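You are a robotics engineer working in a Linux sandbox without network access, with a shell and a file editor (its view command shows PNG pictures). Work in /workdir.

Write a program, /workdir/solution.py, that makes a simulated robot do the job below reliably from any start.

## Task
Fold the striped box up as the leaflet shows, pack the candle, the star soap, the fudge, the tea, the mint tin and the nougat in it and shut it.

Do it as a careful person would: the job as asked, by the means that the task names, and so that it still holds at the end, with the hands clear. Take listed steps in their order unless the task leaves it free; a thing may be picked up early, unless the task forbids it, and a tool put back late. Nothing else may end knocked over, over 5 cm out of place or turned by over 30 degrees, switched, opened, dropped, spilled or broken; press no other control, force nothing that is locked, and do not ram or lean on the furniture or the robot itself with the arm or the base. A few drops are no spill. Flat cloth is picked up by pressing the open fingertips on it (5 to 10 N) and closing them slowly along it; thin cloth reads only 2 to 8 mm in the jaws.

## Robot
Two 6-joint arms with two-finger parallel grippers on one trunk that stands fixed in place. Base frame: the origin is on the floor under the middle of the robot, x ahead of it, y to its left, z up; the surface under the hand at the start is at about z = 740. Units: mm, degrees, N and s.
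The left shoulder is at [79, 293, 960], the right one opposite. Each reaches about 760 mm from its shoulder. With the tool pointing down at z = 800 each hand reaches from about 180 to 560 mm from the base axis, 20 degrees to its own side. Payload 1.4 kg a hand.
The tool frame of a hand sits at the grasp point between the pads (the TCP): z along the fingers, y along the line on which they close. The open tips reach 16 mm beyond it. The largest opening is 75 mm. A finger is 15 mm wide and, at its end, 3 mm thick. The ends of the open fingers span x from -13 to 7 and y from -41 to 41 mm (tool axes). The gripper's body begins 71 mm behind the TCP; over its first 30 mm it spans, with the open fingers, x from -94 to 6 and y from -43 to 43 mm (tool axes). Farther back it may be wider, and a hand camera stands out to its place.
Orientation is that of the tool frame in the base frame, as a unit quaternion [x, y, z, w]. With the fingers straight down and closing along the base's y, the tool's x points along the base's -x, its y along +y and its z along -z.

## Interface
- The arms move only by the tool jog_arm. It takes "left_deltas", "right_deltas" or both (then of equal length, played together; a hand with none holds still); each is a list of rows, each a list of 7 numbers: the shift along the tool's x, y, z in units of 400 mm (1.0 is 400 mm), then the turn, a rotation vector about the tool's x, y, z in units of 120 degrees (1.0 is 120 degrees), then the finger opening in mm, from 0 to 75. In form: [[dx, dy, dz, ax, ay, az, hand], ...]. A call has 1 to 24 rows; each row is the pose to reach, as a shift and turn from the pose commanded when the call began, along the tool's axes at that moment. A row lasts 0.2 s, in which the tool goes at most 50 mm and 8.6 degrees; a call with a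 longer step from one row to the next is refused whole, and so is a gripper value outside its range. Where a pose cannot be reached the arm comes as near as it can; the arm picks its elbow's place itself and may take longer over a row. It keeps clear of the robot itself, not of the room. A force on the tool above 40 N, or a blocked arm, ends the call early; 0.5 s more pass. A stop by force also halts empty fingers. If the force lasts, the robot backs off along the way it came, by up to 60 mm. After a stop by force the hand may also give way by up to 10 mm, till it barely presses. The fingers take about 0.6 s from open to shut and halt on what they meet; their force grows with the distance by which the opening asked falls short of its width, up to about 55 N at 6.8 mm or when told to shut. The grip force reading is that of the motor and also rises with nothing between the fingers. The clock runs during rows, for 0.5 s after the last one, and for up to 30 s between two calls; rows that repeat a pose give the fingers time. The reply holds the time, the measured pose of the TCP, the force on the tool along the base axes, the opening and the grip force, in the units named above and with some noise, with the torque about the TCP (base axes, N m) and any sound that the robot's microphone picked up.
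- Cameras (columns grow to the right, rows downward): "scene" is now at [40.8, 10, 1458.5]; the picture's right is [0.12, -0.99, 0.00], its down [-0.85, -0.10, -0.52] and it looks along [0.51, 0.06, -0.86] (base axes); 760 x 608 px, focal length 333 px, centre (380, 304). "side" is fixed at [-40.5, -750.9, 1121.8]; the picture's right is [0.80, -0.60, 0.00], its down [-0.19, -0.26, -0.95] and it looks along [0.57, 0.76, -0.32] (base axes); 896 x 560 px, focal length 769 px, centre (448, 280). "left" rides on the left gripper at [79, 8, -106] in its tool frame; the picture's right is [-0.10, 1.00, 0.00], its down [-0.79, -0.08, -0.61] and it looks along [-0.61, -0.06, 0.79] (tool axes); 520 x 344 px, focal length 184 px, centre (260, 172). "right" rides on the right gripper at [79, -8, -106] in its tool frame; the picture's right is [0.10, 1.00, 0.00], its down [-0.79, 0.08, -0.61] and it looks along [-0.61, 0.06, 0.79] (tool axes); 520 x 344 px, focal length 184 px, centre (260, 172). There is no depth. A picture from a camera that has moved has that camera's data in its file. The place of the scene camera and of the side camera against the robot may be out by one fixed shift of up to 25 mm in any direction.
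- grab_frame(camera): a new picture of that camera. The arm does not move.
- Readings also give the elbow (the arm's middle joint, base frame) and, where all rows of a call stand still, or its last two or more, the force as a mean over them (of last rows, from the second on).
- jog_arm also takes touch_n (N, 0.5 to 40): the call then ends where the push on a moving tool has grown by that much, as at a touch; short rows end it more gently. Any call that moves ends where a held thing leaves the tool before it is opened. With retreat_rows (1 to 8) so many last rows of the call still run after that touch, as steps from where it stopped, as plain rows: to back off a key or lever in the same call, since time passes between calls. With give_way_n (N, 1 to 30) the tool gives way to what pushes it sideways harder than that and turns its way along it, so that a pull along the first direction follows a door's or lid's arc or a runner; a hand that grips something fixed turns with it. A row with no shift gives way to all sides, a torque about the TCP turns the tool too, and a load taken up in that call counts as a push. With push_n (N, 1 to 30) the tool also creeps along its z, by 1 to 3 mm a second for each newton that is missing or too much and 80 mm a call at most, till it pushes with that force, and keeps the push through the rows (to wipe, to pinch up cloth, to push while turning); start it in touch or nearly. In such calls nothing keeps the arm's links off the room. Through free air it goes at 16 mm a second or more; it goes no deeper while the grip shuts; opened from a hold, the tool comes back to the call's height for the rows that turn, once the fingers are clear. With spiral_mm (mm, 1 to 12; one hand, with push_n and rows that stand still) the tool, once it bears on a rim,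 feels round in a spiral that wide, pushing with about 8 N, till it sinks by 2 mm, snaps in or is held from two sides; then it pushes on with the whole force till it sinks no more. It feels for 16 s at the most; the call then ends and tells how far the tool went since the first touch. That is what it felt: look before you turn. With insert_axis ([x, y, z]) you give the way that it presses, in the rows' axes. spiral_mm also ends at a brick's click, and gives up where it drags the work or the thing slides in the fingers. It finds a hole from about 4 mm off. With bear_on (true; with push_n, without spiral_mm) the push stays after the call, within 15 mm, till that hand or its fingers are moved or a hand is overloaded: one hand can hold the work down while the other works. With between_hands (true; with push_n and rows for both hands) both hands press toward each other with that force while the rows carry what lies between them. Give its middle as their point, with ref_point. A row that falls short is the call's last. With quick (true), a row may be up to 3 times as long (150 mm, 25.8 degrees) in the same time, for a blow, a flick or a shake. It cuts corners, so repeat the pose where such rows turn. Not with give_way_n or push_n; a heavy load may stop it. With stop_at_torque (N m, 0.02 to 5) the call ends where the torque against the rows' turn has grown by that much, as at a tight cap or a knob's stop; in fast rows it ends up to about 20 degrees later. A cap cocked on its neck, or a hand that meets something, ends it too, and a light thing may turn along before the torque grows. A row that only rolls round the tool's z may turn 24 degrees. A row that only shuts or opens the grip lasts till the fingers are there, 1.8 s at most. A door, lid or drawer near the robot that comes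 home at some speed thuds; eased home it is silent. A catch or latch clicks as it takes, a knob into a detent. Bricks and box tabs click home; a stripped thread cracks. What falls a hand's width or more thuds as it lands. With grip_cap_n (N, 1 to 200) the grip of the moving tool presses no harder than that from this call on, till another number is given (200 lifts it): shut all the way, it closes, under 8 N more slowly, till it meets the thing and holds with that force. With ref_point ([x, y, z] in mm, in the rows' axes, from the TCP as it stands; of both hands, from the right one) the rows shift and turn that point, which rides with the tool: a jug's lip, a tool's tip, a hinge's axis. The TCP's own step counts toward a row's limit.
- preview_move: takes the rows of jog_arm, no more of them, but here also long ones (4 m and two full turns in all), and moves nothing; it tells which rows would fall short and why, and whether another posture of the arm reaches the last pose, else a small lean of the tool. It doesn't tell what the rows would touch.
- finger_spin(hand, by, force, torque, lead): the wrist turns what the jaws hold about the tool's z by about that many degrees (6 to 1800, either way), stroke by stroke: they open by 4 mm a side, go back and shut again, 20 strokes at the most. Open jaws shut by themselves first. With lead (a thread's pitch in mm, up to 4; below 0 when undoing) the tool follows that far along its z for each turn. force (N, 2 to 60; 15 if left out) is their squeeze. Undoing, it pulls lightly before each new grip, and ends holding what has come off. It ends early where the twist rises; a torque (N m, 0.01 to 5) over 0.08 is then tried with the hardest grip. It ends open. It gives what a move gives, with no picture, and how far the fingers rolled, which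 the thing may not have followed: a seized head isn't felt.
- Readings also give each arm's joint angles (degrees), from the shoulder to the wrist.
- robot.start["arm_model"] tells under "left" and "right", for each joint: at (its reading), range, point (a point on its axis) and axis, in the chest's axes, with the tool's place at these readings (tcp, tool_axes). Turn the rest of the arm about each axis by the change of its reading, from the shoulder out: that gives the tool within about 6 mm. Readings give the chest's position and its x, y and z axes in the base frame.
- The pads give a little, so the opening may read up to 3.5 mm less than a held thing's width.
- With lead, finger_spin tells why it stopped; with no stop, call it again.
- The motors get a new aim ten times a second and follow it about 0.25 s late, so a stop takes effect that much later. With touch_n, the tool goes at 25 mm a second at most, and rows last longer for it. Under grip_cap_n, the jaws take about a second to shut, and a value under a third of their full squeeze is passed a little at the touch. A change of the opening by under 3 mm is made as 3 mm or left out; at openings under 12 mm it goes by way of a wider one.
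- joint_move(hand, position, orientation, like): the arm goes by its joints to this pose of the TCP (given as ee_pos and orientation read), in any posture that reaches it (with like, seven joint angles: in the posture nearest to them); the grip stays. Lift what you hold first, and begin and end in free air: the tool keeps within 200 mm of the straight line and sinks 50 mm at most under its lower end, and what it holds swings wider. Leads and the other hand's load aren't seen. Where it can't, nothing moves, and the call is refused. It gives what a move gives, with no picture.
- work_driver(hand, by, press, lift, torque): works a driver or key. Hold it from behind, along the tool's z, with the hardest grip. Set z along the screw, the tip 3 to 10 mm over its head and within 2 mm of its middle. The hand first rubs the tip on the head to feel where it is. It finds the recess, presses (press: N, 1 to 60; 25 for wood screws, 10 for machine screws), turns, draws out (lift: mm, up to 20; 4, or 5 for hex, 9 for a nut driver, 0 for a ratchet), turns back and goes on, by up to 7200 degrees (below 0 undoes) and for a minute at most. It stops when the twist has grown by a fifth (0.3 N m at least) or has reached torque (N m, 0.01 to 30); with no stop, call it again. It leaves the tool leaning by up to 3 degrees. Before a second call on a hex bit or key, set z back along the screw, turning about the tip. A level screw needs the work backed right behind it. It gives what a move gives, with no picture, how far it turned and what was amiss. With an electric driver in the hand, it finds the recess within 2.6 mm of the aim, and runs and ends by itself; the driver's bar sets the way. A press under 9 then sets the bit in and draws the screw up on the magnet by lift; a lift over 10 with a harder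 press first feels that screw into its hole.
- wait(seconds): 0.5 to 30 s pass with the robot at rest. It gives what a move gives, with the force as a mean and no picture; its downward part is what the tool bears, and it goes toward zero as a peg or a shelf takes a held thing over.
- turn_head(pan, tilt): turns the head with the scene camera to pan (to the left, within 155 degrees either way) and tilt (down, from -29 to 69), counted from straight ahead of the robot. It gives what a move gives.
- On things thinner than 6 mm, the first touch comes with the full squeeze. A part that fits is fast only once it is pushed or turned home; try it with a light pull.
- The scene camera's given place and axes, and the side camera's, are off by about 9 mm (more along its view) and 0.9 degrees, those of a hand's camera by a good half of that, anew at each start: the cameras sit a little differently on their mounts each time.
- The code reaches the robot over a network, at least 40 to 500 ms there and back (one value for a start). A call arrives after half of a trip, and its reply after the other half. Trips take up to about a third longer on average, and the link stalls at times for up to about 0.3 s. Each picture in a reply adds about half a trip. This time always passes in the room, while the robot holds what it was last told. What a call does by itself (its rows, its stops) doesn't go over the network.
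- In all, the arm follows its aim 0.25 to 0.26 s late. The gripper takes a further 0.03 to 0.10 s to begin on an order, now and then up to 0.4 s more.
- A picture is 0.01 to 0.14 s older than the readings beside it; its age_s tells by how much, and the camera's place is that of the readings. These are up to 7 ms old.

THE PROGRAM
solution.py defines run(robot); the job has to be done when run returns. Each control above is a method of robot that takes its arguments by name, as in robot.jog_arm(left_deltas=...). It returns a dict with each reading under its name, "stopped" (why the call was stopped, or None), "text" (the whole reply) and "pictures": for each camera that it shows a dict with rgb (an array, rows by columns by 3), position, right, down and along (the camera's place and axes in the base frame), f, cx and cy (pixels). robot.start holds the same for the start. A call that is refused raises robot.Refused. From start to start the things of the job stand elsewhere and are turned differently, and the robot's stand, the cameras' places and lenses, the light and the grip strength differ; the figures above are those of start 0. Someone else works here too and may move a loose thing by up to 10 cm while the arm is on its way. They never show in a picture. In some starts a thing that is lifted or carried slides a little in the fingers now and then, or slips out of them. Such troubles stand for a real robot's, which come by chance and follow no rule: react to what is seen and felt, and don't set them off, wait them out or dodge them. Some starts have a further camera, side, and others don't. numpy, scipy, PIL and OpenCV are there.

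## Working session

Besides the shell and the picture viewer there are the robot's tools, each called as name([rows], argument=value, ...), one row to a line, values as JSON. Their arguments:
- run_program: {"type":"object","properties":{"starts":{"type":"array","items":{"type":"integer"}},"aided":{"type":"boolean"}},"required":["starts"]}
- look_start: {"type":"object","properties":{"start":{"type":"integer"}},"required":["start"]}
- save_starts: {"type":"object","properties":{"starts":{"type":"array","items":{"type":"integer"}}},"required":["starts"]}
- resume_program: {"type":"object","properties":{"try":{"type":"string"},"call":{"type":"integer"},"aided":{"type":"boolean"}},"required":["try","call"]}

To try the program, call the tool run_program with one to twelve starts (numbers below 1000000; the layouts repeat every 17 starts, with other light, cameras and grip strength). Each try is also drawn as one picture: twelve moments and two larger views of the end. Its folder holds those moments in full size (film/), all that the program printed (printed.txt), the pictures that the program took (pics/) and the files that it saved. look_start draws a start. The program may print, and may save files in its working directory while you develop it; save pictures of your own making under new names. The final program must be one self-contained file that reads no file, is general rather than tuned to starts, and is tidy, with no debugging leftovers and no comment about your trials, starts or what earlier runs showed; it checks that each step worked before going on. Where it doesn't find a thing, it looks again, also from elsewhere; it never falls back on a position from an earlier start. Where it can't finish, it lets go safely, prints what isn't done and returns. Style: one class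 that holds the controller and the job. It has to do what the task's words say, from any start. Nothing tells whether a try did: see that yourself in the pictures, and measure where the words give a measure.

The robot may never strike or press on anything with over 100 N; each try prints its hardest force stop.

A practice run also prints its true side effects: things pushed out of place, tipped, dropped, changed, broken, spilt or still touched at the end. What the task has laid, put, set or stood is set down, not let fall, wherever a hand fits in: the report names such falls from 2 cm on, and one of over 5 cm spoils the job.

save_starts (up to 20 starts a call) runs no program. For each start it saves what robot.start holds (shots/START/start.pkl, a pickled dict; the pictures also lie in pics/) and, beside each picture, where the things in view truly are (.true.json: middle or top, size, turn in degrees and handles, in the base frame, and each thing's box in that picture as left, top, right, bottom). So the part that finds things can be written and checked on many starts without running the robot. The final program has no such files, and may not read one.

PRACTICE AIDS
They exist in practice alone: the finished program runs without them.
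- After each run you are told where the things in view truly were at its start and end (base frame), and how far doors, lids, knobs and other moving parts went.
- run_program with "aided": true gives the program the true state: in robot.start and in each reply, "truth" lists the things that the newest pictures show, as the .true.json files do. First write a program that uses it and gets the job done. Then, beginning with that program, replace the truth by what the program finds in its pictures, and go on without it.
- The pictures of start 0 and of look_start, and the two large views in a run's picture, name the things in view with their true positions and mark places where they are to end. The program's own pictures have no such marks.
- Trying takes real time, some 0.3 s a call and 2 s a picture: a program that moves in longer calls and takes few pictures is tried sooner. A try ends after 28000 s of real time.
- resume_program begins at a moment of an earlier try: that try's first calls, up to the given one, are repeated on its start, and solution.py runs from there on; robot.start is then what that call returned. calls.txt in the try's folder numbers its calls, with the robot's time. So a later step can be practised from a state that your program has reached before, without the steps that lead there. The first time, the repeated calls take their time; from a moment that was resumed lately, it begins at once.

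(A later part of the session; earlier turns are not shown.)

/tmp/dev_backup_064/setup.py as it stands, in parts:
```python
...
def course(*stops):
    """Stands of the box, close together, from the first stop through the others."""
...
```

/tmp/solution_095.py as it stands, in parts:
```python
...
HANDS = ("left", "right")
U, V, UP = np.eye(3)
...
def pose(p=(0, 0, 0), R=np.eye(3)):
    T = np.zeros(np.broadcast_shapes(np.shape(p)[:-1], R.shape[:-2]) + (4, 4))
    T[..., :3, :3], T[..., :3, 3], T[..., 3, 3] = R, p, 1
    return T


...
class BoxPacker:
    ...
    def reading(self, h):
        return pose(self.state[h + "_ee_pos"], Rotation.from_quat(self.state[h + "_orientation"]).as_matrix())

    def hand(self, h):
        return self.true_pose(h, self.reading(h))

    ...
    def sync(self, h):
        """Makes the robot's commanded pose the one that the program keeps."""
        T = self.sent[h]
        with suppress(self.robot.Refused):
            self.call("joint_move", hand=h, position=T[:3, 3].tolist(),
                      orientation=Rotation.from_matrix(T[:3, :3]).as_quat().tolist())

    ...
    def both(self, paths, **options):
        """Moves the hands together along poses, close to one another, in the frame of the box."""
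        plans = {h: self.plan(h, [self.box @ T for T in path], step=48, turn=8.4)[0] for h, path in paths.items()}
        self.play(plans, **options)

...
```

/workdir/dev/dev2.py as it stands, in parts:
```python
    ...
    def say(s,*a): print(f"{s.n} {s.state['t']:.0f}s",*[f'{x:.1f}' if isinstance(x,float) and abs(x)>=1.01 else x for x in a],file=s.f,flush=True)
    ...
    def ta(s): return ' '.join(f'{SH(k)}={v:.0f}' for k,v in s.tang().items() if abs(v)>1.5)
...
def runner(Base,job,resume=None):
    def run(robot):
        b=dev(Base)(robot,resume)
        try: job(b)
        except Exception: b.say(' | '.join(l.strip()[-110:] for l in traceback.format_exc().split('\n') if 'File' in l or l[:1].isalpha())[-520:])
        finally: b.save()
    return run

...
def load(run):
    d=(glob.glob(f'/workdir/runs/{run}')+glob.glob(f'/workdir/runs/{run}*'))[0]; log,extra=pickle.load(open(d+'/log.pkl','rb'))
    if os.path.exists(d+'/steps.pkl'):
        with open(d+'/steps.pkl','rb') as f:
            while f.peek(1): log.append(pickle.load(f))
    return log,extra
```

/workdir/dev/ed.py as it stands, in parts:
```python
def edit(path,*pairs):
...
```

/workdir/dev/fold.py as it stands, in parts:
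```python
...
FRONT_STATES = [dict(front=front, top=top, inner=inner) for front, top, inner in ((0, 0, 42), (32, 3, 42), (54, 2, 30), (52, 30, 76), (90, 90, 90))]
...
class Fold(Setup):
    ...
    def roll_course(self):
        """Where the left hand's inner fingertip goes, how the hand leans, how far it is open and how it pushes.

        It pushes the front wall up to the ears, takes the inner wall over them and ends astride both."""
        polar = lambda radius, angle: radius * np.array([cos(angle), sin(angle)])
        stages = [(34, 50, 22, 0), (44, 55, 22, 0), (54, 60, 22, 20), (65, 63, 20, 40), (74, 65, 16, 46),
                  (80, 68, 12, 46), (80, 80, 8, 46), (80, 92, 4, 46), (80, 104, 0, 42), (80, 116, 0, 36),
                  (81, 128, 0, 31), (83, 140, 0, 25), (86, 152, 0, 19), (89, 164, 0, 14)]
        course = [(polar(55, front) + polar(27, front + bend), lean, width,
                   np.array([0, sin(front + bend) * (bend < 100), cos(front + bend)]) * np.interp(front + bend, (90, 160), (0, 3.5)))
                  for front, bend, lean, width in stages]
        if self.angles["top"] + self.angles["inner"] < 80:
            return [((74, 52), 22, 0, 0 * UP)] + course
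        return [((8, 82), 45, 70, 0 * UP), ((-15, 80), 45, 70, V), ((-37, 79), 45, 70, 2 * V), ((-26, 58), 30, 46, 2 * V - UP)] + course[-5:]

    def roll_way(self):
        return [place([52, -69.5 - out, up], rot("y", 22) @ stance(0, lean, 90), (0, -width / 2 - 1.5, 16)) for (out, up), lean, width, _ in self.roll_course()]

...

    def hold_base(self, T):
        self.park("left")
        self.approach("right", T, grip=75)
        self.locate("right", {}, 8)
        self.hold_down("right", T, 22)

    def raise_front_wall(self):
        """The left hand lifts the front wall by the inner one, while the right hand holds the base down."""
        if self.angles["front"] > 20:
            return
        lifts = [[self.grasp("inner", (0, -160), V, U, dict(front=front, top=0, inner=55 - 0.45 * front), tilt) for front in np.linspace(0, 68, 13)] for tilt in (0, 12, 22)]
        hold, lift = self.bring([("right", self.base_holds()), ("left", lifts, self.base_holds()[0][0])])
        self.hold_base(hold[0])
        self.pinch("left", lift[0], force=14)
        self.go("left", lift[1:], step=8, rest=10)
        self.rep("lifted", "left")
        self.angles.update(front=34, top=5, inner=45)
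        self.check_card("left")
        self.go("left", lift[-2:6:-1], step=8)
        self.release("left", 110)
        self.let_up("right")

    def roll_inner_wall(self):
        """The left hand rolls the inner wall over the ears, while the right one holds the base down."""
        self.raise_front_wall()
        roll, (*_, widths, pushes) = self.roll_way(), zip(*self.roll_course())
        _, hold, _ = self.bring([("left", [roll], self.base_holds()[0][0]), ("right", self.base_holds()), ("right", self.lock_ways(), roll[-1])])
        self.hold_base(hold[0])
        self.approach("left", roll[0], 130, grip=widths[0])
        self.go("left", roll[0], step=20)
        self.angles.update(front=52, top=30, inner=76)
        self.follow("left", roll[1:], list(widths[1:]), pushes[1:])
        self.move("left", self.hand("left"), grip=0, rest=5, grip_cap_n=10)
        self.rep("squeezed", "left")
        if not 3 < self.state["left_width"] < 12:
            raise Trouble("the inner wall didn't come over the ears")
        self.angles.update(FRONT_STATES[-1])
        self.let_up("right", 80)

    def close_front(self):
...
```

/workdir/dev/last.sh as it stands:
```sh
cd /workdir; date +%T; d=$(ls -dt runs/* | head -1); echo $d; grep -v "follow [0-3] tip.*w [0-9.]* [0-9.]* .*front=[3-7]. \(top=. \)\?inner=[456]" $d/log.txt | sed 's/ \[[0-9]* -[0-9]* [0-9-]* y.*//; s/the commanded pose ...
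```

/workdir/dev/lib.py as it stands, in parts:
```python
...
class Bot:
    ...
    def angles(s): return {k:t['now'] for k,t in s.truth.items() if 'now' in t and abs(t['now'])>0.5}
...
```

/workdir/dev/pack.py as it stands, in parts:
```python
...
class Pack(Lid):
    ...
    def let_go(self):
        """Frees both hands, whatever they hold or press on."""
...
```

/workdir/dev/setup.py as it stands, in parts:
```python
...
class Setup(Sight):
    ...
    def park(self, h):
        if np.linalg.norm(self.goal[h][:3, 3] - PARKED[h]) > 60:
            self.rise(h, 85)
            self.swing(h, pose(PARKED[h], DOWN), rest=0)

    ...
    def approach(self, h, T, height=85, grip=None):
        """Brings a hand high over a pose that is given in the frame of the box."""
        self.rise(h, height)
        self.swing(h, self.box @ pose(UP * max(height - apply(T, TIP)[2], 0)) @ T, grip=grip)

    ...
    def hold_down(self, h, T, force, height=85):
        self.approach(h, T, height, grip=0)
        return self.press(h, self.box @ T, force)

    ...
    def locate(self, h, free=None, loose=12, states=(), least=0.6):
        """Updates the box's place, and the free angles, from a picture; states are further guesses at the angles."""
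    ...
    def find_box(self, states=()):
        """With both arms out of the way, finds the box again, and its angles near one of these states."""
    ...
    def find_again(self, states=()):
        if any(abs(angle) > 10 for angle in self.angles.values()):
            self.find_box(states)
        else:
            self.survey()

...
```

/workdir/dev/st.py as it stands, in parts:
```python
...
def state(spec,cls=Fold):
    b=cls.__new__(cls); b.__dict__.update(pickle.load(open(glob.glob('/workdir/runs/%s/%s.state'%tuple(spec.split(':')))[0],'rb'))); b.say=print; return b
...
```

```bash
cd /workdir; cp /tmp/solution_095.py solution.py; d=$(ls -dt runs/* | head -1); echo $d; sed 's/ \[[0-9]* -[0-9]* [0-9-]* y.*//; s/the commanded pose.*//; s/  */ /g' $d/log.txt | cut -c1-170
```

```text
runs/103_start133
352 751s === TRY 0 4 (0, 0, 0)
353 751s see scene 1.00 264 [ -3.7 -10.7 -0.2] 0.8 front 52>46~2(34) top 30>32~7(-0) inner 76>63~8(40)
355 756s see right 0.92 205 [2.5 0.6 0.4] 0.4 front 46>44~3(50) top 30>57~7(19) inner 76>76~13(69)
357 758s see right 0.64 76 [ -0.8 -15. 0.4] -0.4
364 770s follow 0 tip [ 43.3 -78.7 58.4] e [1. 1.6 2.3] F [ 1. -2. 2.] w 69.8 0.1 ns=83 nfe=84 front=51 top=19 inner=69 fs=85 ffe=84
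365 772s follow 1 tip [ 42.3 -55.8 58. ] e [-0. 2.5 3. ] F [ 2. -3. 1.] w 69.8 0.3 ns=83 nfe=84 front=59 top=19 inner=69 fs=85 ffe=85
366 773s follow 2 tip [ 44.3 -58.6 51.1] e [-3.1 6.1 4.5] F [ 1. -2. 1.] w 45.4 0.0 ns=83 nfe=92 front=66 top=20 inner=85 fs=85 ffe=88
367 774s follow 3 tip [ 47.5 -62.9 51.7] e [-4.5 9.7 5. ] F [ 1. -2. 11.] w 35.8 0.1 ns=90 nfe=94 front=67 top=22 inner=94 fs=85 ffe=90
368 776s follow 4 tip [ 47.2 -64.5 50.7] e [-4.8 7. 9.4] F [ 2. -0. 18.] w 32.6 8.9 ns=90 nfe=94 front=68 top=19 inner=97 fs=85 ffe=90
369 777s follow 5 tip [ 48.9 -68.6 45.9] e [-3.1 1.9 9.7] F [ 2. -2. 26.] w 27.5 15.6 ns=90 nfe=94 front=68 top=17 inner=99 fs=85 ffe=90
370 778s follow 6 tip [ 49.1 -71.9 43.7] e [-2.9 -1.9 11.7] F [ 0. -2. 34.] w 21.8 12.2 ns=90 nfe=94 front=68 top=21 inner=95 fs=85 ffe=90
371 780s # ['stopped in row 1 (left hand): the force on the tool passed its limit at 41 N (the readings are from after the stop); 
373 781s TROUBLE stopped in row 1 (left hand): the force on the tool passed its limit at 41 N (the readings are from after the stop); 
380 790s === TRY 1 5 (0, 0, 0)
383 796s see scene 1.00 264 [-0.9 18.5 -0.1] 0.1 front 52>47~2(50) top 30>31~7(19) inner 76>62~8(69)
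385 802s see right 0.96 180 [ 1.7 1.9 -0.1] 0.3 front 47>48~2(50) top 30>23~9(19) inner 76>67~9(69)
387 804s see right 0.71 79 [ -0.8 -14.7 0.2] -0.2
394 816s follow 0 tip [ 43. -79.7 62. ] e [0.7 0.6 2. ] F [ 2. -3. 2.] w 70.1 0.0 ns=83 nfe=84 front=50 top=19 inner=69 fs=85 ffe=84
395 818s follow 1 tip [ 42.8 -49.3 62.3] e [0.5 2. 3.2] F [ 3. -3. 2.] w 70.1 0.4 ns=82 nfe=86 front=70 top=19 inner=69 fs=85 ffe=86
396 819s follow 2 tip [ 43.8 -55.9 56.1] e [-1.5 3.3 2.5] F [-2. 2. -2.] w 49.6 0.2 ns=82 nfe=86 front=71 top=19 inner=71 fs=85 ffe=86
397 820s follow 3 tip [ 46. -58.2 52.9] e [-1.7 6.8 6.3] F [ 1. -2. 1.] w 41.9 0.8 ns=82 nfe=89 front=72 top=21 inner=78 fs=85 ffe=87
398 822s follow 4 tip [ 48.5 -60.7 50.4] e [-3.5 11.9 3.7] F [-1. 3. 10.] w 34.9 0.8 ns=90 nfe=90 front=73 top=24 inner=93 fs=85 ffe=89
399 823s follow 5 tip [ 48.4 -61.6 48.7] e [-3.6 9.9 7.5] F [ 2. 1. 17.] w 32.6 8.5 ns=90 nfe=90 front=74 top=16 inner=101 fs=85 ffe=89
400 825s follow 6 tip [ 49.1 -64.4 45.8] e [-2.9 6.1 9.6] F [ 3. -1. 25.] w 28.5 17.2 ns=91 nfe=93 front=75 top=10 inner=107 fs=85 ffe=92
401 826s follow 7 tip [ 50. -66.5 41. ] e [-2. 3.6 9. ] F [ 3. -2. 30.] w 23.0 20.7 ns=92 nfe=94 front=78 top=8 inner=110 fs=85 ffe=93
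402 827s follow 8 tip [ 49.8 -67.2 40.3] e [-2.2 3.9 11.1] F [ 6. -5. 36.] w 20.2 30.8 ns=92 nfe=94 front=79 top=6 inner=112 fs=85 ffe=93
403 829s squeezed tip [ 47.2 -60. 50.4] e [-2.6 7.2 10.1] F [ 4. -4. 14.] w 20.5 12.0 ns=92 nfe=94 front=79 top=10 inner=109 fs=85 ffe=93
403 829s TROUBLE the inner wall didn't come over the ears ns=92 nfe=94 front=79 top=10 inner=109 fs=85 ffe=93
410 837s === TRY 2 5 (0, 4, -3)
413 844s see scene 1.00 265 [-0.3 13.2 -0.1] -0.1 front 52>47~2(51) top 30>31~7(19) inner 76>62~8(69)
415 849s see right 0.97 183 [ 2. 2.2 -0.2] 0.3 front 47>47~2(51) top 30>23~9(19) inner 76>67~9(69)
417 852s see right 0.67 73 [ -1.1 -16.3 0.3] -0.4
424 864s follow 0 tip [ 42.7 -74.3 60.3] e [0.4 2. 3.2] F [ 1. -2. 1.] w 69.8 0.1 ns=83 nfe=84 front=51 top=19 inner=69 fs=85 ffe=84
425 865s follow 1 tip [ 42.2 -45.3 58.7] e [-0.1 2. 2.6] F [ 2. -3. 1.] w 69.8 0.3 ns=82 nfe=86 front=73 top=19 inner=68 fs=85 ffe=87
426 866s follow 2 tip [ 44.2 -51.8 52.5] e [-1.1 3.4 2. ] F [-2. 2. -3.] w 49.6 0.5 ns=82 nfe=86 front=73 top=20 inner=74 fs=85 ffe=87
427 868s follow 3 tip [ 45.4 -52.7 50.5] e [-2.4 8.3 6.9] F [ 0. -1. 2.] w 41.9 0.5 ns=82 nfe=93 front=78 top=20 inner=78 fs=85 ffe=88
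428 869s follow 4 tip [ 47.4 -57.3 46.3] e [-4.6 11.3 2.6] F [0. 2. 7.] w 36.2 1.2 ns=90 nfe=89 front=79 top=23 inner=97 fs=85 ffe=89
429 870s follow 5 tip [ 47.7 -55.8 44.4] e [-4.3 11.6 6.2] F [ 1. 3. 14.] w 31.7 1.7 ns=90 nfe=89 front=80 top=18 inner=103 fs=85 ffe=89
430 872s follow 6 tip [ 48.6 -57.7 41.1] e [-3.4 8.7 8. ] F [ 1. 2. 20.] w 27.5 15.0 ns=90 nfe=90 front=82 top=6 inner=117 fs=85 ffe=90
431 873s follow 7 tip [ 51. -64.3 24.7] e [-1. 1.7 -4.3] F [-0. 4. 4.] w 17.9 2.2 ns=91 nfe=90 front=91 top=47 inner=129 fs=85 ffe=90
432 874s follow 8 tip [ 51.5 -63.2 23.3] e [-0.5 3.9 -2.8] F [-0. 6. 4.] w 14.4 2.6 ns=91 nfe=90 front=91 top=49 inner=128 fs=85 ffe=90
433 876s squeezed tip [ 51. -55.6 23.7] e [-0.4 7.6 0.4] F [-1. 3. 0.] w 7.0 7.7 ns=91 nfe=90 front=90 top=50 inner=127 fs=85 ffe=90
435 879s ROLLED ns=91 nfe=90 front=90 top=54 inner=126 back=-2 fs=85 ffe=90
442 887s === TRY 3 5 (0, -4, 3)
445 893s see scene 0.99 264 [ 2.2 10.9 -0.2] 0.7 front 52>49~2(52) top 30>32~7(29) inner 76>74~8(74)
447 898s see right 0.97 211 [2. 0.8 0.5] 0.3 front 49>47~2(52) top 30>53~7(29) inner 76>52~7(74)
449 900s see right 0.88 119 [-1.2 -2.4 0.2] -0.2
456 913s follow 0 tip [ 42.3 -81.3 67.2] e [-0.1 3. 4.1] F [ 1. -3. 2.] w 69.8 0.1 ns=82 nfe=84 front=52 top=29 inner=74 fs=84 ffe=84
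457 914s follow 1 tip [ 41.9 -54.1 63.9] e [-0.5 1.2 1.8] F [ 2. -3. 1.] w 69.8 0.3 ns=82 nfe=91 front=80 top=27 inner=69 fs=84 ffe=88
458 916s follow 2 tip [ 44.7 -61.7 56.4] e [-0.6 1.5 -0.2] F [-2. 1. -2.] w 49.9 0.4 ns=83 nfe=88 front=78 top=27 inner=69 fs=84 ffe=88
459 916s follow 3 tip [ 47.1 -66.4 52.2] e [-0.7 2.5 2.7] F [ 2. -2. 2.] w 42.2 0.2 ns=83 nfe=88 front=75 top=28 inner=71 fs=84 ffe=87
460 918s follow 4 tip [ 49.3 -68.6 50.5] e [-2.7 8. 0.8] F [ 2. -3. 4.] w 36.5 1.4 ns=89 nfe=89 front=77 top=30 inner=86 fs=84 ffe=89
461 919s follow 5 tip [ 50.1 -68.6 47.4] e [-1.9 6.9 3.2] F [-3. 4. 9.] w 31.7 0.9 ns=90 nfe=89 front=79 top=28 inner=93 fs=84 ffe=89
462 920s follow 6 tip [ 49.4 -69.2 45.9] e [-2.6 5.2 6.7] F [ 1. 1. 14.] w 25.9 6.8 ns=90 nfe=89 front=82 top=16 inner=107 fs=84 ffe=89
463 922s follow 7 tip [ 51.8 -74.7 31.5] e [-0.2 -0.7 -3.5] F [0. 0. 2.] w 19.2 0.7 ns=90 nfe=90 front=90 top=43 inner=129 fs=84 ffe=90
464 923s follow 8 tip [ 51.5 -73.1 30.5] e [-0.5 2. -1.7] F [ 1. -0. 1.] w 14.4 1.5 ns=90 nfe=90 front=90 top=44 inner=129 fs=84 ffe=90
465 925s squeezed tip [ 51. -68.2 31. ] e [-0.5 4.9 0.5] F [ 2. -2. -0.] w 6.4 6.1 ns=90 nfe=90 front=90 top=50 inner=127 fs=84 ffe=90
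467 928s ROLLED ns=90 nfe=90 front=90 top=53 inner=126 fs=84 ffe=90
471 935s pressing tip [-55.2 -68.4 49.9] e [ 4.3 1.2 -1.4] F [-3. -1. 29.] w 0.0 39.9 ns=90 nfe=90 front=90 top=56 inner=123 fs=90 ffe=90
472 937s opened tip [ 52.3 -72.1 29.9] e [ 0.8 1. -0.6] F [-1. 2. -1.] w 9.6 0.4 ns=89 nfe=90 front=90 top=75 inner=100 fs=89 ffe=90
473 939s # ['heard: click, click']
473 939s lock 2 tip [ 52.1 -73. 30.2] e [ 0.6 0.1 -0.3] F [ 1. -1. -0.] w 6.4 8.6 ns=89 nfe=90 front=90 top=92 inner=88 fs=89 ffe=90
474 941s lock 2 tip [ 51.9 -73.1 30.3] e [ 0.4 0. -0.2] F [ 2. -3. 0.] w 5.8 52.7 ns=89 nfe=90 front=90 top=92 inner=88 fs=89 ffe=90
483 955s see scene 0.98 156 [ 1.4 -4.6 -0.1] 0.5 nbe -3>-3~15(-0) fbe -4>0~3(-0)
485 959s see right 0.99 150 [-0.3 1.9 0.1] -0.3 nbe -3>-1~1(-0) fbe 0>-2~1(-0)
485 959s LOCKED 2 ns=89 nfe=90 front=90 top=91 inner=88 fs=89 ffe=90
```

```bash
cd /workdir/dev; sed -n '/def find_box/,/names = /p' setup.py; python - <<'EOF_PY'
from ed import edit
edit('fold.py',
'''        return [((8, 82), 45, 70, 0 * UP), ((-15, 80), 45, 70, V), ((-37, 79), 45, 70, 2 * V), ((-26, 58), 30, 46, 2 * V - UP)] + course[-5:]
''','''        return [((14, 85), 45, 70, 0 * UP), ((-15, 84), 45, 70, V), ((-44, 83), 45, 70, 2 * V),
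                ((-30, 70), 42, 50, 2 * V), ((-24, 57), 30, 42, 2 * V - UP)] + course[-5:]
''',
'''        It pushes the front wall up to the ears, takes the inner wall over them and ends astride both."""
''','''        It pushes the front wall up to the ears, takes the inner wall over them and ends astride both.
        Where the inner wall is bent over already, the outer finger pushes the front wall up."""
''',
'''    def hold_base(self, T):
        self.park("left")
        self.approach("right", T, grip=75)
        self.locate("right", {}, 8)
        self.hold_down("right", T, 22)
''','''    def hold_base(self, T, moved=False):
        """An inner wall that has sprung back is seen edge on from this hold, so the box is then found from above."""
        self.park("left")
        if self.angles["front"] < 40:
            self.approach("right", T, grip=75)
            self.locate("right", {}, 8)
        elif moved:
            self.find_box(FRONT_STATES[2:4])
        self.hold_down("right", T, 22)
''',
'''        roll, (*_, widths, pushes) = self.roll_way(), zip(*self.roll_course())
''','''        before, roll, (*_, widths, pushes) = self.box, self.roll_way(), zip(*self.roll_course())
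''',
'''        self.hold_base(hold[0])
        self.approach("left", roll[0], 130''','''        self.hold_base(hold[0], moved=before is not self.box)
        self.approach("left", roll[0], 130''')
EOF_PY
python lint.py | grep -v top; python build.py; cp /tmp/solution.py /tmp/solution_104.py; diff /tmp/solution_095.py /tmp/solution_104.py
cat > /workdir/solution.py <<'EOF_S'
import sys; sys.path.insert(0,'/workdir/dev')
from dev2 import *
from pack import *
def job(b):
    for h in HANDS:
        b.sent[h]=b.reading(h); b.goal[h]=b.hand(h); b.load[h]=0*UP; b.grip[h]=b.state[h+'_width']
    for h in HANDS: b.sync(h)
    for k in range(2):
        b.angles.update(front=52,top=30,inner=76)
        b.say('=== TRY',k)
        b.find_again(FRONT_STATES)
        if k:
            bring=b.bring
            def moved(*a):
                found=bring(*a); b.box=b.box@pose([3,-20,0]); b.bring=bring; return found
            b.bring=moved
            b.close_front(); b.say('LOCKED',b.clicks,b.ta()); return
        b.roll_inner_wall(); b.say('ROLLED',b.ta()); b.let_go()
run=runner(Pack,job,'097_start133:7')
EOF_S
```

```text
    def find_box(self, states=()):
        """With both arms out of the way, finds the box again, and its angles near one of these states."""
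        self.clear_hands()
        names = [name for state in states for name in state]
pack unused work
2001 lines
1470c1470,1471
<         It pushes the front wall up to the ears, takes the inner wall over them and ends astride both."""
---
>         It pushes the front wall up to the ears, takes the inner wall over them and ends astride both.
>         Where the inner wall is bent over already, the outer finger pushes the front wall up."""
1481,1482c1482,1483
<         return [((8, 82), 45, 70, 0 * UP), ((-15, 80), 45, 70, V), ((-37, 79), 45, 70, 2 * V),
<                 ((-26, 58), 30, 46, 2 * V - UP)] + course[-5:]
---
>         return [((14, 85), 45, 70, 0 * UP), ((-15, 84), 45, 70, V), ((-44, 83), 45, 70, 2 * V),
>                 ((-30, 70), 42, 50, 2 * V), ((-24, 57), 30, 42, 2 * V - UP)] + course[-5:]
1492c1493,1494
<     def hold_base(self, T):
---
>     def hold_base(self, T, moved=False):
>         """An inner wall that has sprung back is seen edge on from this hold, so the box is then found from above."""
1494,1495c1496,1500
<         self.approach("right", T, grip=75)
<         self.locate("right", {}, 8)
---
>         if self.angles["front"] < 40:
>             self.approach("right", T, grip=75)
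>             self.locate("right", {}, 8)
>         elif moved:
>             self.find_box(FRONT_STATES[2:4])
1517c1522
<         roll, (*_, widths, pushes) = self.roll_way(), zip(*self.roll_course())
---
>         before, roll, (*_, widths, pushes) = self.box, self.roll_way(), zip(*self.roll_course())
1520c1525
<         self.hold_base(hold[0])
---
>         self.hold_base(hold[0], moved=before is not self.box)
```

resume_program(try="096_start133", call=395, aided=true)

```text
start 133: the program ran to its end; ended at 872 s after 75 calls; force stops 0; side effects: none; picture: runs/104_start133/film.png
truly, at the start (base frame, mm): striped box middle [359.0, -146.0, 741.0], turned 141.0 degrees; candle middle [316.0, 202.0, 760.0], turned 43.0 degrees; striped box inside top [358.0, -147.0, 742.0], turned 141.0 degrees; star soap middle [369.0, 248.0, 758.0], turned 30.0 degrees; fudge middle [367.0, 140.0, 760.0], turned 126.0 degrees; tea middle [421.0, 185.0, 760.0], turned 45.0 degrees; mint tin middle [418.0, 79.0, 760.0], turned 27.0 degrees; nougat middle [472.0, 123.0, 759.0], turned 133.0 degrees; striped box right side middle [267.0, -73.0, 741.0], turned to 0.0 degrees (shut 90.0, open 0.0); striped box right front ear middle [328.0, 2.0, 741.0], turned to -0.0 degrees (shut 90.0, open 0.0); striped box front wall middle [418.0, -72.0, 741.0], turned to 0.0 degrees (shut 90.0, open 0.0); striped box wall top middle [436.0, -50.0, 741.0], turned to -0.1 degrees (shut 90.0, open 0.0); striped box right back ear middle [208.0, -147.0, 741.0], turned to 0.0 degrees (shut 90.0, open 0.0); striped box inner wall middle [454.0, -28.0, 741.0], turned to -0.0 degrees (shut 90.0, open 0.0); treats board middle [394.0, 162.0, 746.0], turned 39.0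 degrees; striped box back wall middle [299.0, -221.0, 741.0], turned to 0.0 degrees (shut 90.0, open 0.0)
truly, at the end (base frame, mm): striped box middle [377.0, -169.0, 741.0], turned -175.0 degrees; candle middle [316.0, 202.0, 759.0], turned 43.0 degrees; striped box inside top [377.0, -170.0, 742.0], turned -175.0 degrees; star soap middle [369.0, 248.0, 758.0], turned 30.0 degrees; fudge middle [367.0, 141.0, 758.0], turned 126.0 degrees; tea middle [421.0, 185.0, 759.0], turned 45.0 degrees; mint tin middle [417.0, 79.0, 758.0], turned 27.0 degrees; nougat middle [471.0, 123.0, 758.0], turned 133.0 degrees; striped box left back ear middle [477.0, -255.0, 767.0], turned to -0.4 degrees (shut 90.0, open 0.0); striped box left side middle [468.0, -161.0, 767.0], turned to 89.5 degrees (shut 90.0, open 0.0); striped box back wall middle [386.0, -264.0, 741.0], turned to -0.1 degrees (shut 90.0, open 0.0); striped box wall top middle [371.0, -101.0, 793.0], turned to 92.2 degrees (shut 90.0, open 0.0); striped box right back ear middle [295.0, -271.0, 767.0], turned to -0.6 degrees (shut 90.0, open 0.0); striped box inner wall middle [372.0, -104.0, 767.0], turned to 87.0 degrees (shut 90.0, open 0.0); striped box front wall middle [371.0, -99.0, 767.0], turned to 89.5 degrees (shut 90.0, open 0.0); striped box right side middle [286.0, -177.0, 767.0], turned to 89.5 degrees (shut 90.0, open 0.0)
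truly, parts that move: striped box right side turns from 90 (shut) to 0 (open) degrees: 0 at the start, 0 to 89.5 on the way, 89.5 at the end; striped box right front ear turns from 90 (shut) to 0 (open) degrees: -0 at the start, -0 to 90 on the way, 89.6 at the end; striped box front wall turns from 90 (shut) to 0 (open) degrees: 0 at the start, 0 to 90.5 on the way, 89.5 at the end; striped box wall top turns from 90 (shut) to 0 (open) degrees: -0.1 at the start, -0.1 to 93.6 on the way, 92.2 at the end; striped box right back ear turns from 90 (shut) to 0 (open) degrees: 0 at the start, -0.6 to 0 on the way, -0.6 at the end; striped box inner wall turns from 90 (shut) to 0 (open) degrees: -0 at the start, -0 to 130.2 on the way, 87 at the end; striped box back wall turns from 90 (shut) to 0 (open) degrees: 0 at the start, -0.7 to 0.2 on the way, -0.1 at the end; striped box right lid wing turns from 90 (shut) to 0 (open) degrees: 0.1 at the start, 0.1 to 0.1 on the way, 0.1 at the end
```

```bash
cd /workdir; cp /tmp/solution_095.py solution.py; d=$(ls -dt runs/* | head -1); echo $d; sed 's/ \[[0-9]* -[0-9]* [0-9-]* y.*//; s/the commanded pose.*//; s/  */ /g' $d/log.txt | cut -c1-170
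```

```text
runs/104_start133
352 751s === TRY 0
353 751s see scene 1.00 264 [ -3.4 -10.7 -0.2] 0.8 front 52>46~2(34) top 30>32~7(-0) inner 76>62~8(40)
355 756s see right 0.91 202 [2.5 0.7 0.4] 0.3 front 46>44~3(50) top 30>57~7(19) inner 76>76~13(69)
362 770s follow 0 tip [ 42. -77.8 63.6] e [-0.3 2.5 3.6] F [ 3. -3. 2.] w 69.8 0.5 ns=83 nfe=84 front=56 top=19 inner=69 fs=85 ffe=84
363 771s follow 1 tip [ 42.2 -51.2 60.8] e [-0.1 0.2 1.8] F [ 1. -4. 1.] w 70.1 0.1 ns=82 nfe=89 front=86 top=19 inner=68 fs=85 ffe=89
364 772s follow 2 tip [ 43.7 -58. 53.3] e [-1.6 1.2 -0.3] F [-2. 0. -1.] w 49.6 1.0 ns=82 nfe=89 front=85 top=18 inner=68 fs=85 ffe=89
365 773s follow 3 tip [ 47. -60.5 49.9] e [-0.8 4.5 3.3] F [ 1. -3. 1.] w 41.6 0.0 ns=82 nfe=89 front=84 top=20 inner=77 fs=85 ffe=89
366 774s follow 4 tip [ 50. -64.5 46. ] e [-2. 8.1 -0.7] F [ 1. -2. 3.] w 35.8 1.0 ns=86 nfe=89 front=86 top=21 inner=96 fs=85 ffe=89
367 776s follow 5 tip [ 51.1 -66. 41.1] e [-0.9 5.5 -0.2] F [ 0. -1. 2.] w 31.4 1.2 ns=87 nfe=89 front=87 top=24 inner=105 fs=85 ffe=89
368 777s follow 6 tip [ 51.5 -68.9 36.2] e [-0.5 1.6 0.1] F [-1. 1. 2.] w 25.3 1.4 ns=88 nfe=90 front=88 top=30 inner=116 fs=85 ffe=90
369 778s follow 7 tip [ 51.7 -70.6 33.2] e [-0.3 -0.6 1.3] F [-1. 1. 2.] w 19.5 0.6 ns=89 nfe=90 front=90 top=32 inner=126 fs=85 ffe=90
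370 779s follow 8 tip [ 52. -70.6 29.2] e [ 0. 0.5 -0. ] F [0. 2. 1.] w 13.8 1.1 ns=89 nfe=90 front=90 top=36 inner=130 fs=85 ffe=90
371 781s squeezed tip [ 51.8 -70.4 28.9] e [-0.2 0.2 -0.2] F [ 0. -0. 0.] w 5.4 28.7 ns=89 nfe=90 front=90 top=51 inner=128 fs=85 ffe=90
373 783s ROLLED ns=89 nfe=90 front=90 top=54 inner=126 fs=85 ffe=90
380 792s === TRY 1
383 798s see scene 0.99 263 [ 2. -1.9 -0.3] 1.1 front 52>49~2(52) top 30>32~7(29) inner 76>74~8(75)
385 804s see right 0.95 208 [ 1.7 -0.2 0.5] 0.3 front 49>48~2(52) top 30>53~7(29) inner 76>51~7(75)
387 807s see scene 0.99 262 [-4.6 20.3 -0.2] -0.3 front 48>49~2(52) top 30>32~7(29) inner 62>73~8(75)
389 813s see right 0.99 228 [ 0.6 -0.5 0.1] 0.1 front 49>51~1(52) top 30>43~5(29) inner 76>62~6(75)
396 827s follow 0 tip [ 42.2 -78.9 63.8] e [-0.1 1.4 3.7] F [ 2. -3. 1.] w 69.4 0.2 ns=83 nfe=85 front=53 top=29 inner=75 fs=85 ffe=84
397 829s follow 1 tip [ 42.2 -50.2 60.4] e [-0.1 1.1 1.3] F [ 3. -5. 2.] w 69.4 0.6 ns=83 nfe=89 front=85 top=27 inner=70 fs=85 ffe=89
398 830s follow 2 tip [ 44.8 -57.7 53.4] e [-0.6 1.5 -0.2] F [-1. 1. -2.] w 49.9 0.4 ns=83 nfe=88 front=83 top=27 inner=70 fs=85 ffe=88
399 831s follow 3 tip [ 47.3 -61.5 50. ] e [-0.4 3.5 3.4] F [ 0. -3. 0.] w 42.2 0.0 ns=83 nfe=88 front=80 top=28 inner=72 fs=85 ffe=88
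400 832s follow 4 tip [ 49.8 -64.4 46.2] e [-2.2 8.2 -0.5] F [ 0. -1. 2.] w 36.5 0.8 ns=88 nfe=89 front=83 top=28 inner=91 fs=85 ffe=89
401 834s follow 5 tip [ 50. -65.8 40.3] e [-2. 5.7 -0.9] F [ 0. -1. 1.] w 31.7 1.4 ns=90 nfe=89 front=85 top=31 inner=100 fs=85 ffe=89
402 835s follow 6 tip [ 50.8 -68.4 36. ] e [-1.2 2.1 -0.2] F [-1. 1. 2.] w 25.0 1.1 ns=89 nfe=90 front=88 top=36 inner=112 fs=85 ffe=90
403 836s follow 7 tip [ 51.1 -70.3 32.4] e [-0.9 -0.3 0.4] F [-1. 2. 2.] w 18.9 0.6 ns=89 nfe=90 front=90 top=42 inner=120 fs=85 ffe=90
404 837s follow 8 tip [ 52.2 -71.3 30.2] e [ 0.2 -0.3 1. ] F [-0. 1. 2.] w 14.1 0.4 ns=89 nfe=90 front=90 top=45 inner=127 fs=85 ffe=90
405 838s squeezed tip [ 51.5 -68.9 30.8] e [-0.7 2.5 0.7] F [-0. 1. 1.] w 5.8 12.5 ns=89 nfe=90 front=90 top=52 inner=126 fs=85 ffe=90
411 848s pressing tip [-55.4 -66.6 49.3] e [ 4.1 1.5 -2. ] F [-3. -0. 28.] w 0.0 34.4 ns=89 nfe=90 front=90 top=83 inner=97 fs=89 ffe=90
412 850s # ['heard: click, click']
412 850s opened tip [ 51.8 -70. 30.8] e [-0.4 1.4 0.6] F [ 1. -2. -0.] w 10.2 0.1 ns=89 nfe=90 front=90 top=92 inner=88 fs=89 ffe=90
413 852s lock 2 tip [ 52.3 -69.5 31. ] e [0.1 1.9 0.9] F [ 2. -4. 0.] w 6.4 9.0 ns=90 nfe=90 front=90 top=93 inner=87 fs=90 ffe=90
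414 854s lock 2 tip [ 52. -69.8 30.8] e [-0.3 1.5 0.7] F [ 1. -3. 1.] w 5.8 46.3 ns=90 nfe=90 front=90 top=94 inner=87 fs=90 ffe=90
423 867s see scene 0.98 156 [ 1.6 -1.5 -0. ] 0.3 nbe -3>-3~15(-1) fbe -4>0~3(-0)
425 871s see right 0.97 147 [-0.5 2. 0.1] -0.3 nbe -3>-0~1(-1) fbe 0>-2~1(-0)
425 871s LOCKED 2 ns=90 nfe=90 front=90 top=92 inner=87 fs=90 ffe=90
```

```bash
cd /workdir; cp /tmp/solution_104.py solution.py; python -m py_compile solution.py && wc -l solution.py; grep -n "self\.rep(\|self\.say(\|self\.lies(\|open(\|pickle\|truth" solution.py | head; ls runs | grep -E "start(15[0-9]|16[01])$"
```

```text
2001 solution.py
```

run_program(starts=[150,151,152,153,154,155,156,157,158,159,160,161])

```text
start 150: the program ran to its end; ended at 1155 s after 626 calls; force stops 0; side effects: none; picture: runs/105_start150/film.png
truly, at the start (base frame, mm): striped box middle [358.0, -147.0, 741.0], turned 141.0 degrees; candle middle [316.0, 202.0, 760.0], turned 43.0 degrees; striped box inside top [358.0, -147.0, 742.0], turned 141.0 degrees; star soap middle [369.0, 248.0, 758.0], turned 30.0 degrees; fudge middle [367.0, 140.0, 760.0], turned 126.0 degrees; tea middle [421.0, 185.0, 760.0], turned 45.0 degrees; mint tin middle [418.0, 78.0, 760.0], turned 27.0 degrees; nougat middle [472.0, 123.0, 759.0], turned 133.0 degrees; striped box right side middle [267.0, -73.0, 741.0], turned to 0.0 degrees (shut 90.0, open 0.0); striped box right front ear middle [328.0, 2.0, 741.0], turned to -0.0 degrees (shut 90.0, open 0.0); striped box right back ear middle [208.0, -147.0, 741.0], turned to 0.0 degrees (shut 90.0, open 0.0); striped box front wall middle [418.0, -72.0, 741.0], turned to 0.0 degrees (shut 90.0, open 0.0); striped box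 wall top middle [436.0, -50.0, 741.0], turned to -0.1 degrees (shut 90.0, open 0.0); striped box inner wall middle [454.0, -28.0, 741.0], turned to -0.0 degrees (shut 90.0, open 0.0); striped box back wall middle [299.0, -221.0, 741.0], turned to 0.0 degrees (shut 90.0, open 0.0); treats board middle [394.0, 162.0, 746.0], turned 39.0 degrees
truly, at the end (base frame, mm): striped box middle [364.0, -67.0, 741.0], turned 172.0 degrees; candle middle [400.0, -99.0, 752.0], turned -3.0 degrees; striped box inside top [363.0, -68.0, 742.0], turned 172.0 degrees; star soap middle [314.0, -90.0, 751.0], turned -42.0 degrees; fudge middle [357.0, -101.0, 751.0], turned 83.0 degrees; tea middle [407.0, -48.0, 752.0], turned -7.0 degrees; mint tin middle [322.0, -34.0, 751.0], turned -20.0 degrees; nougat middle [365.0, -39.0, 751.0], turned 84.0 degrees; treats board middle [394.0, 162.0, 744.0], turned 39.0 degrees; striped box right front ear middle [311.0, 8.0, 767.0], turned to 89.6 degrees (shut 90.0, open 0.0); striped box wall top middle [373.0, 0.0, 793.0], turned to 92.2 degrees (shut 90.0, open 0.0); striped box front wall middle [373.0, 2.0, 767.0], turned to 89.5 degrees (shut 90.0, open 0.0); striped box lid flap middle [372.0, -6.0, 772.0], turned to 87.8 degrees (shut 90.0, open 0.0); striped box inner wall middle [372.0, -3.0, 767.0], turned to 87.0 degrees (shut 90.0, open 0.0); striped box left front ear middle [434.0, -8.0, 767.0], turned to 89.6 degrees (shut 90.0, open 0.0); striped box right lid wing middle [277.0, -57.0, 773.0], turned to 90.0 degrees (shut 90.0, open 0.0)
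truly, parts that move: striped box right side turns from 90 (shut) to 0 (open) degrees: 0 at the start, 0 to 145.2 on the way, 89.4 at the end; striped box right front ear turns from 90 (shut) to 0 (open) degrees: -0 at the start, -9.2 to 152.7 on the way, 89.6 at the end; striped box right back ear turns from 90 (shut) to 0 (open) degrees: 0 at the start, -9.5 to 152.3 on the way, 89.5 at the end; striped box front wall turns from 90 (shut) to 0 (open) degrees: 0 at the start, -1 to 90.5 on the way, 89.5 at the end; striped box wall top turns from 90 (shut) to 0 (open) degrees: -0.1 at the start, -0.8 to 97.3 on the way, 92.2 at the end; striped box inner wall turns from 90 (shut) to 0 (open) degrees: -0 at the start, -0.8 to 131.4 on the way, 87 at the end; striped box back wall turns from 90 (shut) to 0 (open) degrees: 0 at the start, -1.8 to 90.5 on the way, 87.7 at the end; striped box lid flap turns from 90 (shut) to 0 (open) degrees: 0 at the start, -15.3 to 135.9 on the way, 87.8 at the end
Next: prepare the work
Next: raise the sides
Next: set the sides upright
Next: bend the inner wall
Next: fold the near front ear
Next: fold the far front ear
Next: raise the front wall
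Next: roll and lock the inner wall
Next: fold the far back ear
Next: fold the near back ear
Next: raise the back wall
Next: crease the near wing
Next: crease the far wing
Next: crease the flap
Next: set the box down
Next: pack the candle
Next: pack the star soap
Next: pack the fudge
Next: pack the tea
Next: pack the mint tin
Next: pack the nougat
Next: check that all is packed
Next: shut the lid
Next: take the hands away
The box is folded, packed and shut.

start 151: the program ran to its end; ended at 1410 s after 728 calls; force stops 0; side effects: none; picture: runs/105_start151/film.png
truly, at the start (base frame, mm): striped box middle [266.0, -249.0, 741.0], turned 173.0 degrees; candle middle [290.0, 169.0, 759.0], turned 19.0 degrees; striped box inside top [266.0, -250.0, 742.0], turned 173.0 degrees; star soap middle [358.0, 190.0, 758.0], turned 6.0 degrees; fudge middle [311.0, 92.0, 758.0], turned 102.0 degrees; tea middle [379.0, 110.0, 759.0], turned 21.0 degrees; mint tin middle [332.0, 15.0, 758.0], turned 3.0 degrees; nougat middle [400.0, 33.0, 758.0], turned 109.0 degrees; treats board middle [345.0, 101.0, 744.0], turned 15.0 degrees; striped box front wall middle [278.0, -154.0, 741.0], turned to -0.0 degrees (shut 90.0, open 0.0); striped box wall top middle [281.0, -126.0, 741.0], turned to -0.0 degrees (shut 90.0, open 0.0); striped box inner wall middle [284.0, -98.0, 741.0], turned to -0.0 degrees (shut 90.0, open 0.0); striped box left front ear middle [394.0, -167.0, 741.0], turned to -0.0 degrees (shut 90.0, open 0.0); striped box right front ear middle [162.0, -139.0, 741.0], turned to -0.0 degrees (shut 90.0, open 0.0); striped box left side middle [382.0, -263.0, 741.0], turned to -0.0 degrees (shut 90.0, open 0.0); striped box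 right side middle [150.0, -234.0, 741.0], turned to -0.0 degrees (shut 90.0, open 0.0)
truly, at the end (base frame, mm): striped box middle [359.0, -142.0, 741.0], turned 177.0 degrees; candle middle [398.0, -173.0, 752.0], turned 34.0 degrees; striped box inside top [359.0, -143.0, 742.0], turned 177.0 degrees; star soap middle [314.0, -167.0, 751.0], turned -40.0 degrees; fudge middle [357.0, -176.0, 751.0], turned 87.0 degrees; tea middle [402.0, -120.0, 752.0], turned -3.0 degrees; mint tin middle [316.0, -110.0, 751.0], turned -22.0 degrees; nougat middle [358.0, -114.0, 751.0], turned 87.0 degrees; treats board middle [345.0, 101.0, 744.0], turned 15.0 degrees; striped box right back ear middle [292.0, -206.0, 767.0], turned to 89.5 degrees (shut 90.0, open 0.0); striped box back wall middle [355.0, -213.0, 767.0], turned to 87.6 degrees (shut 90.0, open 0.0); striped box wall top middle [363.0, -75.0, 793.0], turned to 85.7 degrees (shut 90.0, open 0.0); striped box front wall middle [363.0, -73.0, 767.0], turned to 89.5 degrees (shut 90.0, open 0.0); striped box lid flap middle [363.0, -81.0, 776.0], turned to 89.5 degrees (shut 90.0, open 0.0); striped box inner wall middle [363.0, -78.0, 768.0], turned to 93.5 degrees (shut 90.0, open 0.0); striped box left back ear middle [419.0, -213.0, 767.0], turned to 89.5 degrees (shut 90.0, open 0.0)
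truly, parts that move: striped box front wall turns from 90 (shut) to 0 (open) degrees: -0 at the start, -1.1 to 90.6 on the way, 89.5 at the end; striped box wall top turns from 90 (shut) to 0 (open) degrees: -0 at the start, -0.9 to 91 on the way, 85.7 at the end; striped box inner wall turns from 90 (shut) to 0 (open) degrees: -0 at the start, -0 to 127 on the way, 93.5 at the end; striped box left front ear turns from 90 (shut) to 0 (open) degrees: -0 at the start, -8.4 to 152.7 on the way, 89.6 at the end; striped box right front ear turns from 90 (shut) to 0 (open) degrees: -0 at the start, -6.4 to 153.2 on the way, 89.6 at the end; striped box left side turns from 90 (shut) to 0 (open) degrees: -0 at the start, -0 to 144.8 on the way, 89.4 at the end; striped box right side turns from 90 (shut) to 0 (open) degrees: -0 at the start, -0 to 143.2 on the way, 90.2 at the end; striped box lid flap turns from 90 (shut) to 0 (open) degrees: 0 at the start, -14.2 to 137 on the way, 89.5 at the end
Next: prepare the work
Next: raise the sides
Next: set the sides upright
Next: bend the inner wall
Next: fold the near front ear
Next: fold the far front ear
Next: raise the front wall
Next: roll and lock the inner wall
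Next: fold the far back ear
Next: fold the near back ear
Next: raise the back wall
Next: crease the near wing
Next: crease the far wing
Next: crease the flap
Next: set the box down
Next: pack the candle
Trouble: the candle isn't where it was
Trouble: the candle isn't where it was
Trouble: the candle isn't between the fingers
Next: pack the star soap
Next: pack the fudge
Next: pack the tea
Next: pack the mint tin
Next: pack the nougat
Next: check that all is packed
Next: shut the lid
Trouble: the lid isn't shut
Next: take the hands away
The box is folded, packed and shut.

start 152: the program ran to its end; ended at 1185 s after 618 calls; force stops 0; side effects: none; picture: runs/105_start152/film.png
truly, at the start (base frame, mm): striped box middle [326.0, -103.0, 741.0], turned 167.0 degrees; candle middle [388.0, 230.0, 759.0], turned -4.0 degrees; striped box inside top [325.0, -104.0, 742.0], turned 167.0 degrees; star soap middle [458.0, 223.0, 758.0], turned -17.0 degrees; fudge middle [378.0, 151.0, 760.0], turned 79.0 degrees; tea middle [447.0, 141.0, 760.0], turned -2.0 degrees; mint tin middle [367.0, 71.0, 760.0], turned -20.0 degrees; nougat middle [437.0, 62.0, 760.0], turned 87.0 degrees; striped box right front ear middle [234.0, 18.0, 741.0], turned to -0.0 degrees (shut 90.0, open 0.0); striped box right side middle [212.0, -76.0, 741.0], turned to 0.0 degrees (shut 90.0, open 0.0); striped box front wall middle [347.0, -10.0, 741.0], turned to -0.1 degrees (shut 90.0, open 0.0); striped box wall top middle [354.0, 18.0, 741.0], turned to 0.0 degrees (shut 90.0, open 0.0); striped box inner wall middle [360.0, 45.0, 741.0], turned to 0.0 degrees (shut 90.0, open 0.0); treats board middle [413.0, 146.0, 746.0], turned -8.0 degrees; striped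 box right back ear middle [190.0, -169.0, 741.0], turned to 0.0 degrees (shut 90.0, open 0.0); striped box back wall middle [304.0, -196.0, 741.0], turned to 0.0 degrees (shut 90.0, open 0.0)
truly, at the end (base frame, mm): striped box middle [378.0, -84.0, 741.0], turned 179.0 degrees; candle middle [422.0, -110.0, 752.0], turned -60.0 degrees; striped box inside top [378.0, -85.0, 742.0], turned 179.0 degrees; star soap middle [333.0, -112.0, 751.0], turned -37.0 degrees; fudge middle [376.0, -122.0, 751.0], turned 89.0 degrees; tea middle [421.0, -60.0, 752.0], turned -89.0 degrees; mint tin middle [334.0, -57.0, 751.0], turned -50.0 degrees; nougat middle [377.0, -57.0, 751.0], turned 90.0 degrees; treats board middle [413.0, 146.0, 744.0], turned -7.0 degrees; striped box wall top middle [379.0, -16.0, 793.0], turned to 92.6 degrees (shut 90.0, open 0.0); striped box right front ear middle [317.0, -16.0, 767.0], turned to 89.6 degrees (shut 90.0, open 0.0); striped box front wall middle [379.0, -14.0, 767.0], turned to 89.5 degrees (shut 90.0, open 0.0); striped box lid flap middle [379.0, -23.0, 772.0], turned to 88.0 degrees (shut 90.0, open 0.0); striped box inner wall middle [379.0, -19.0, 767.0], turned to 86.6 degrees (shut 90.0, open 0.0); striped box left front ear middle [441.0, -17.0, 767.0], turned to 89.6 degrees (shut 90.0, open 0.0); striped box right lid wing middle [290.0, -85.0, 774.0], turned to 88.9 degrees (shut 90.0, open 0.0)
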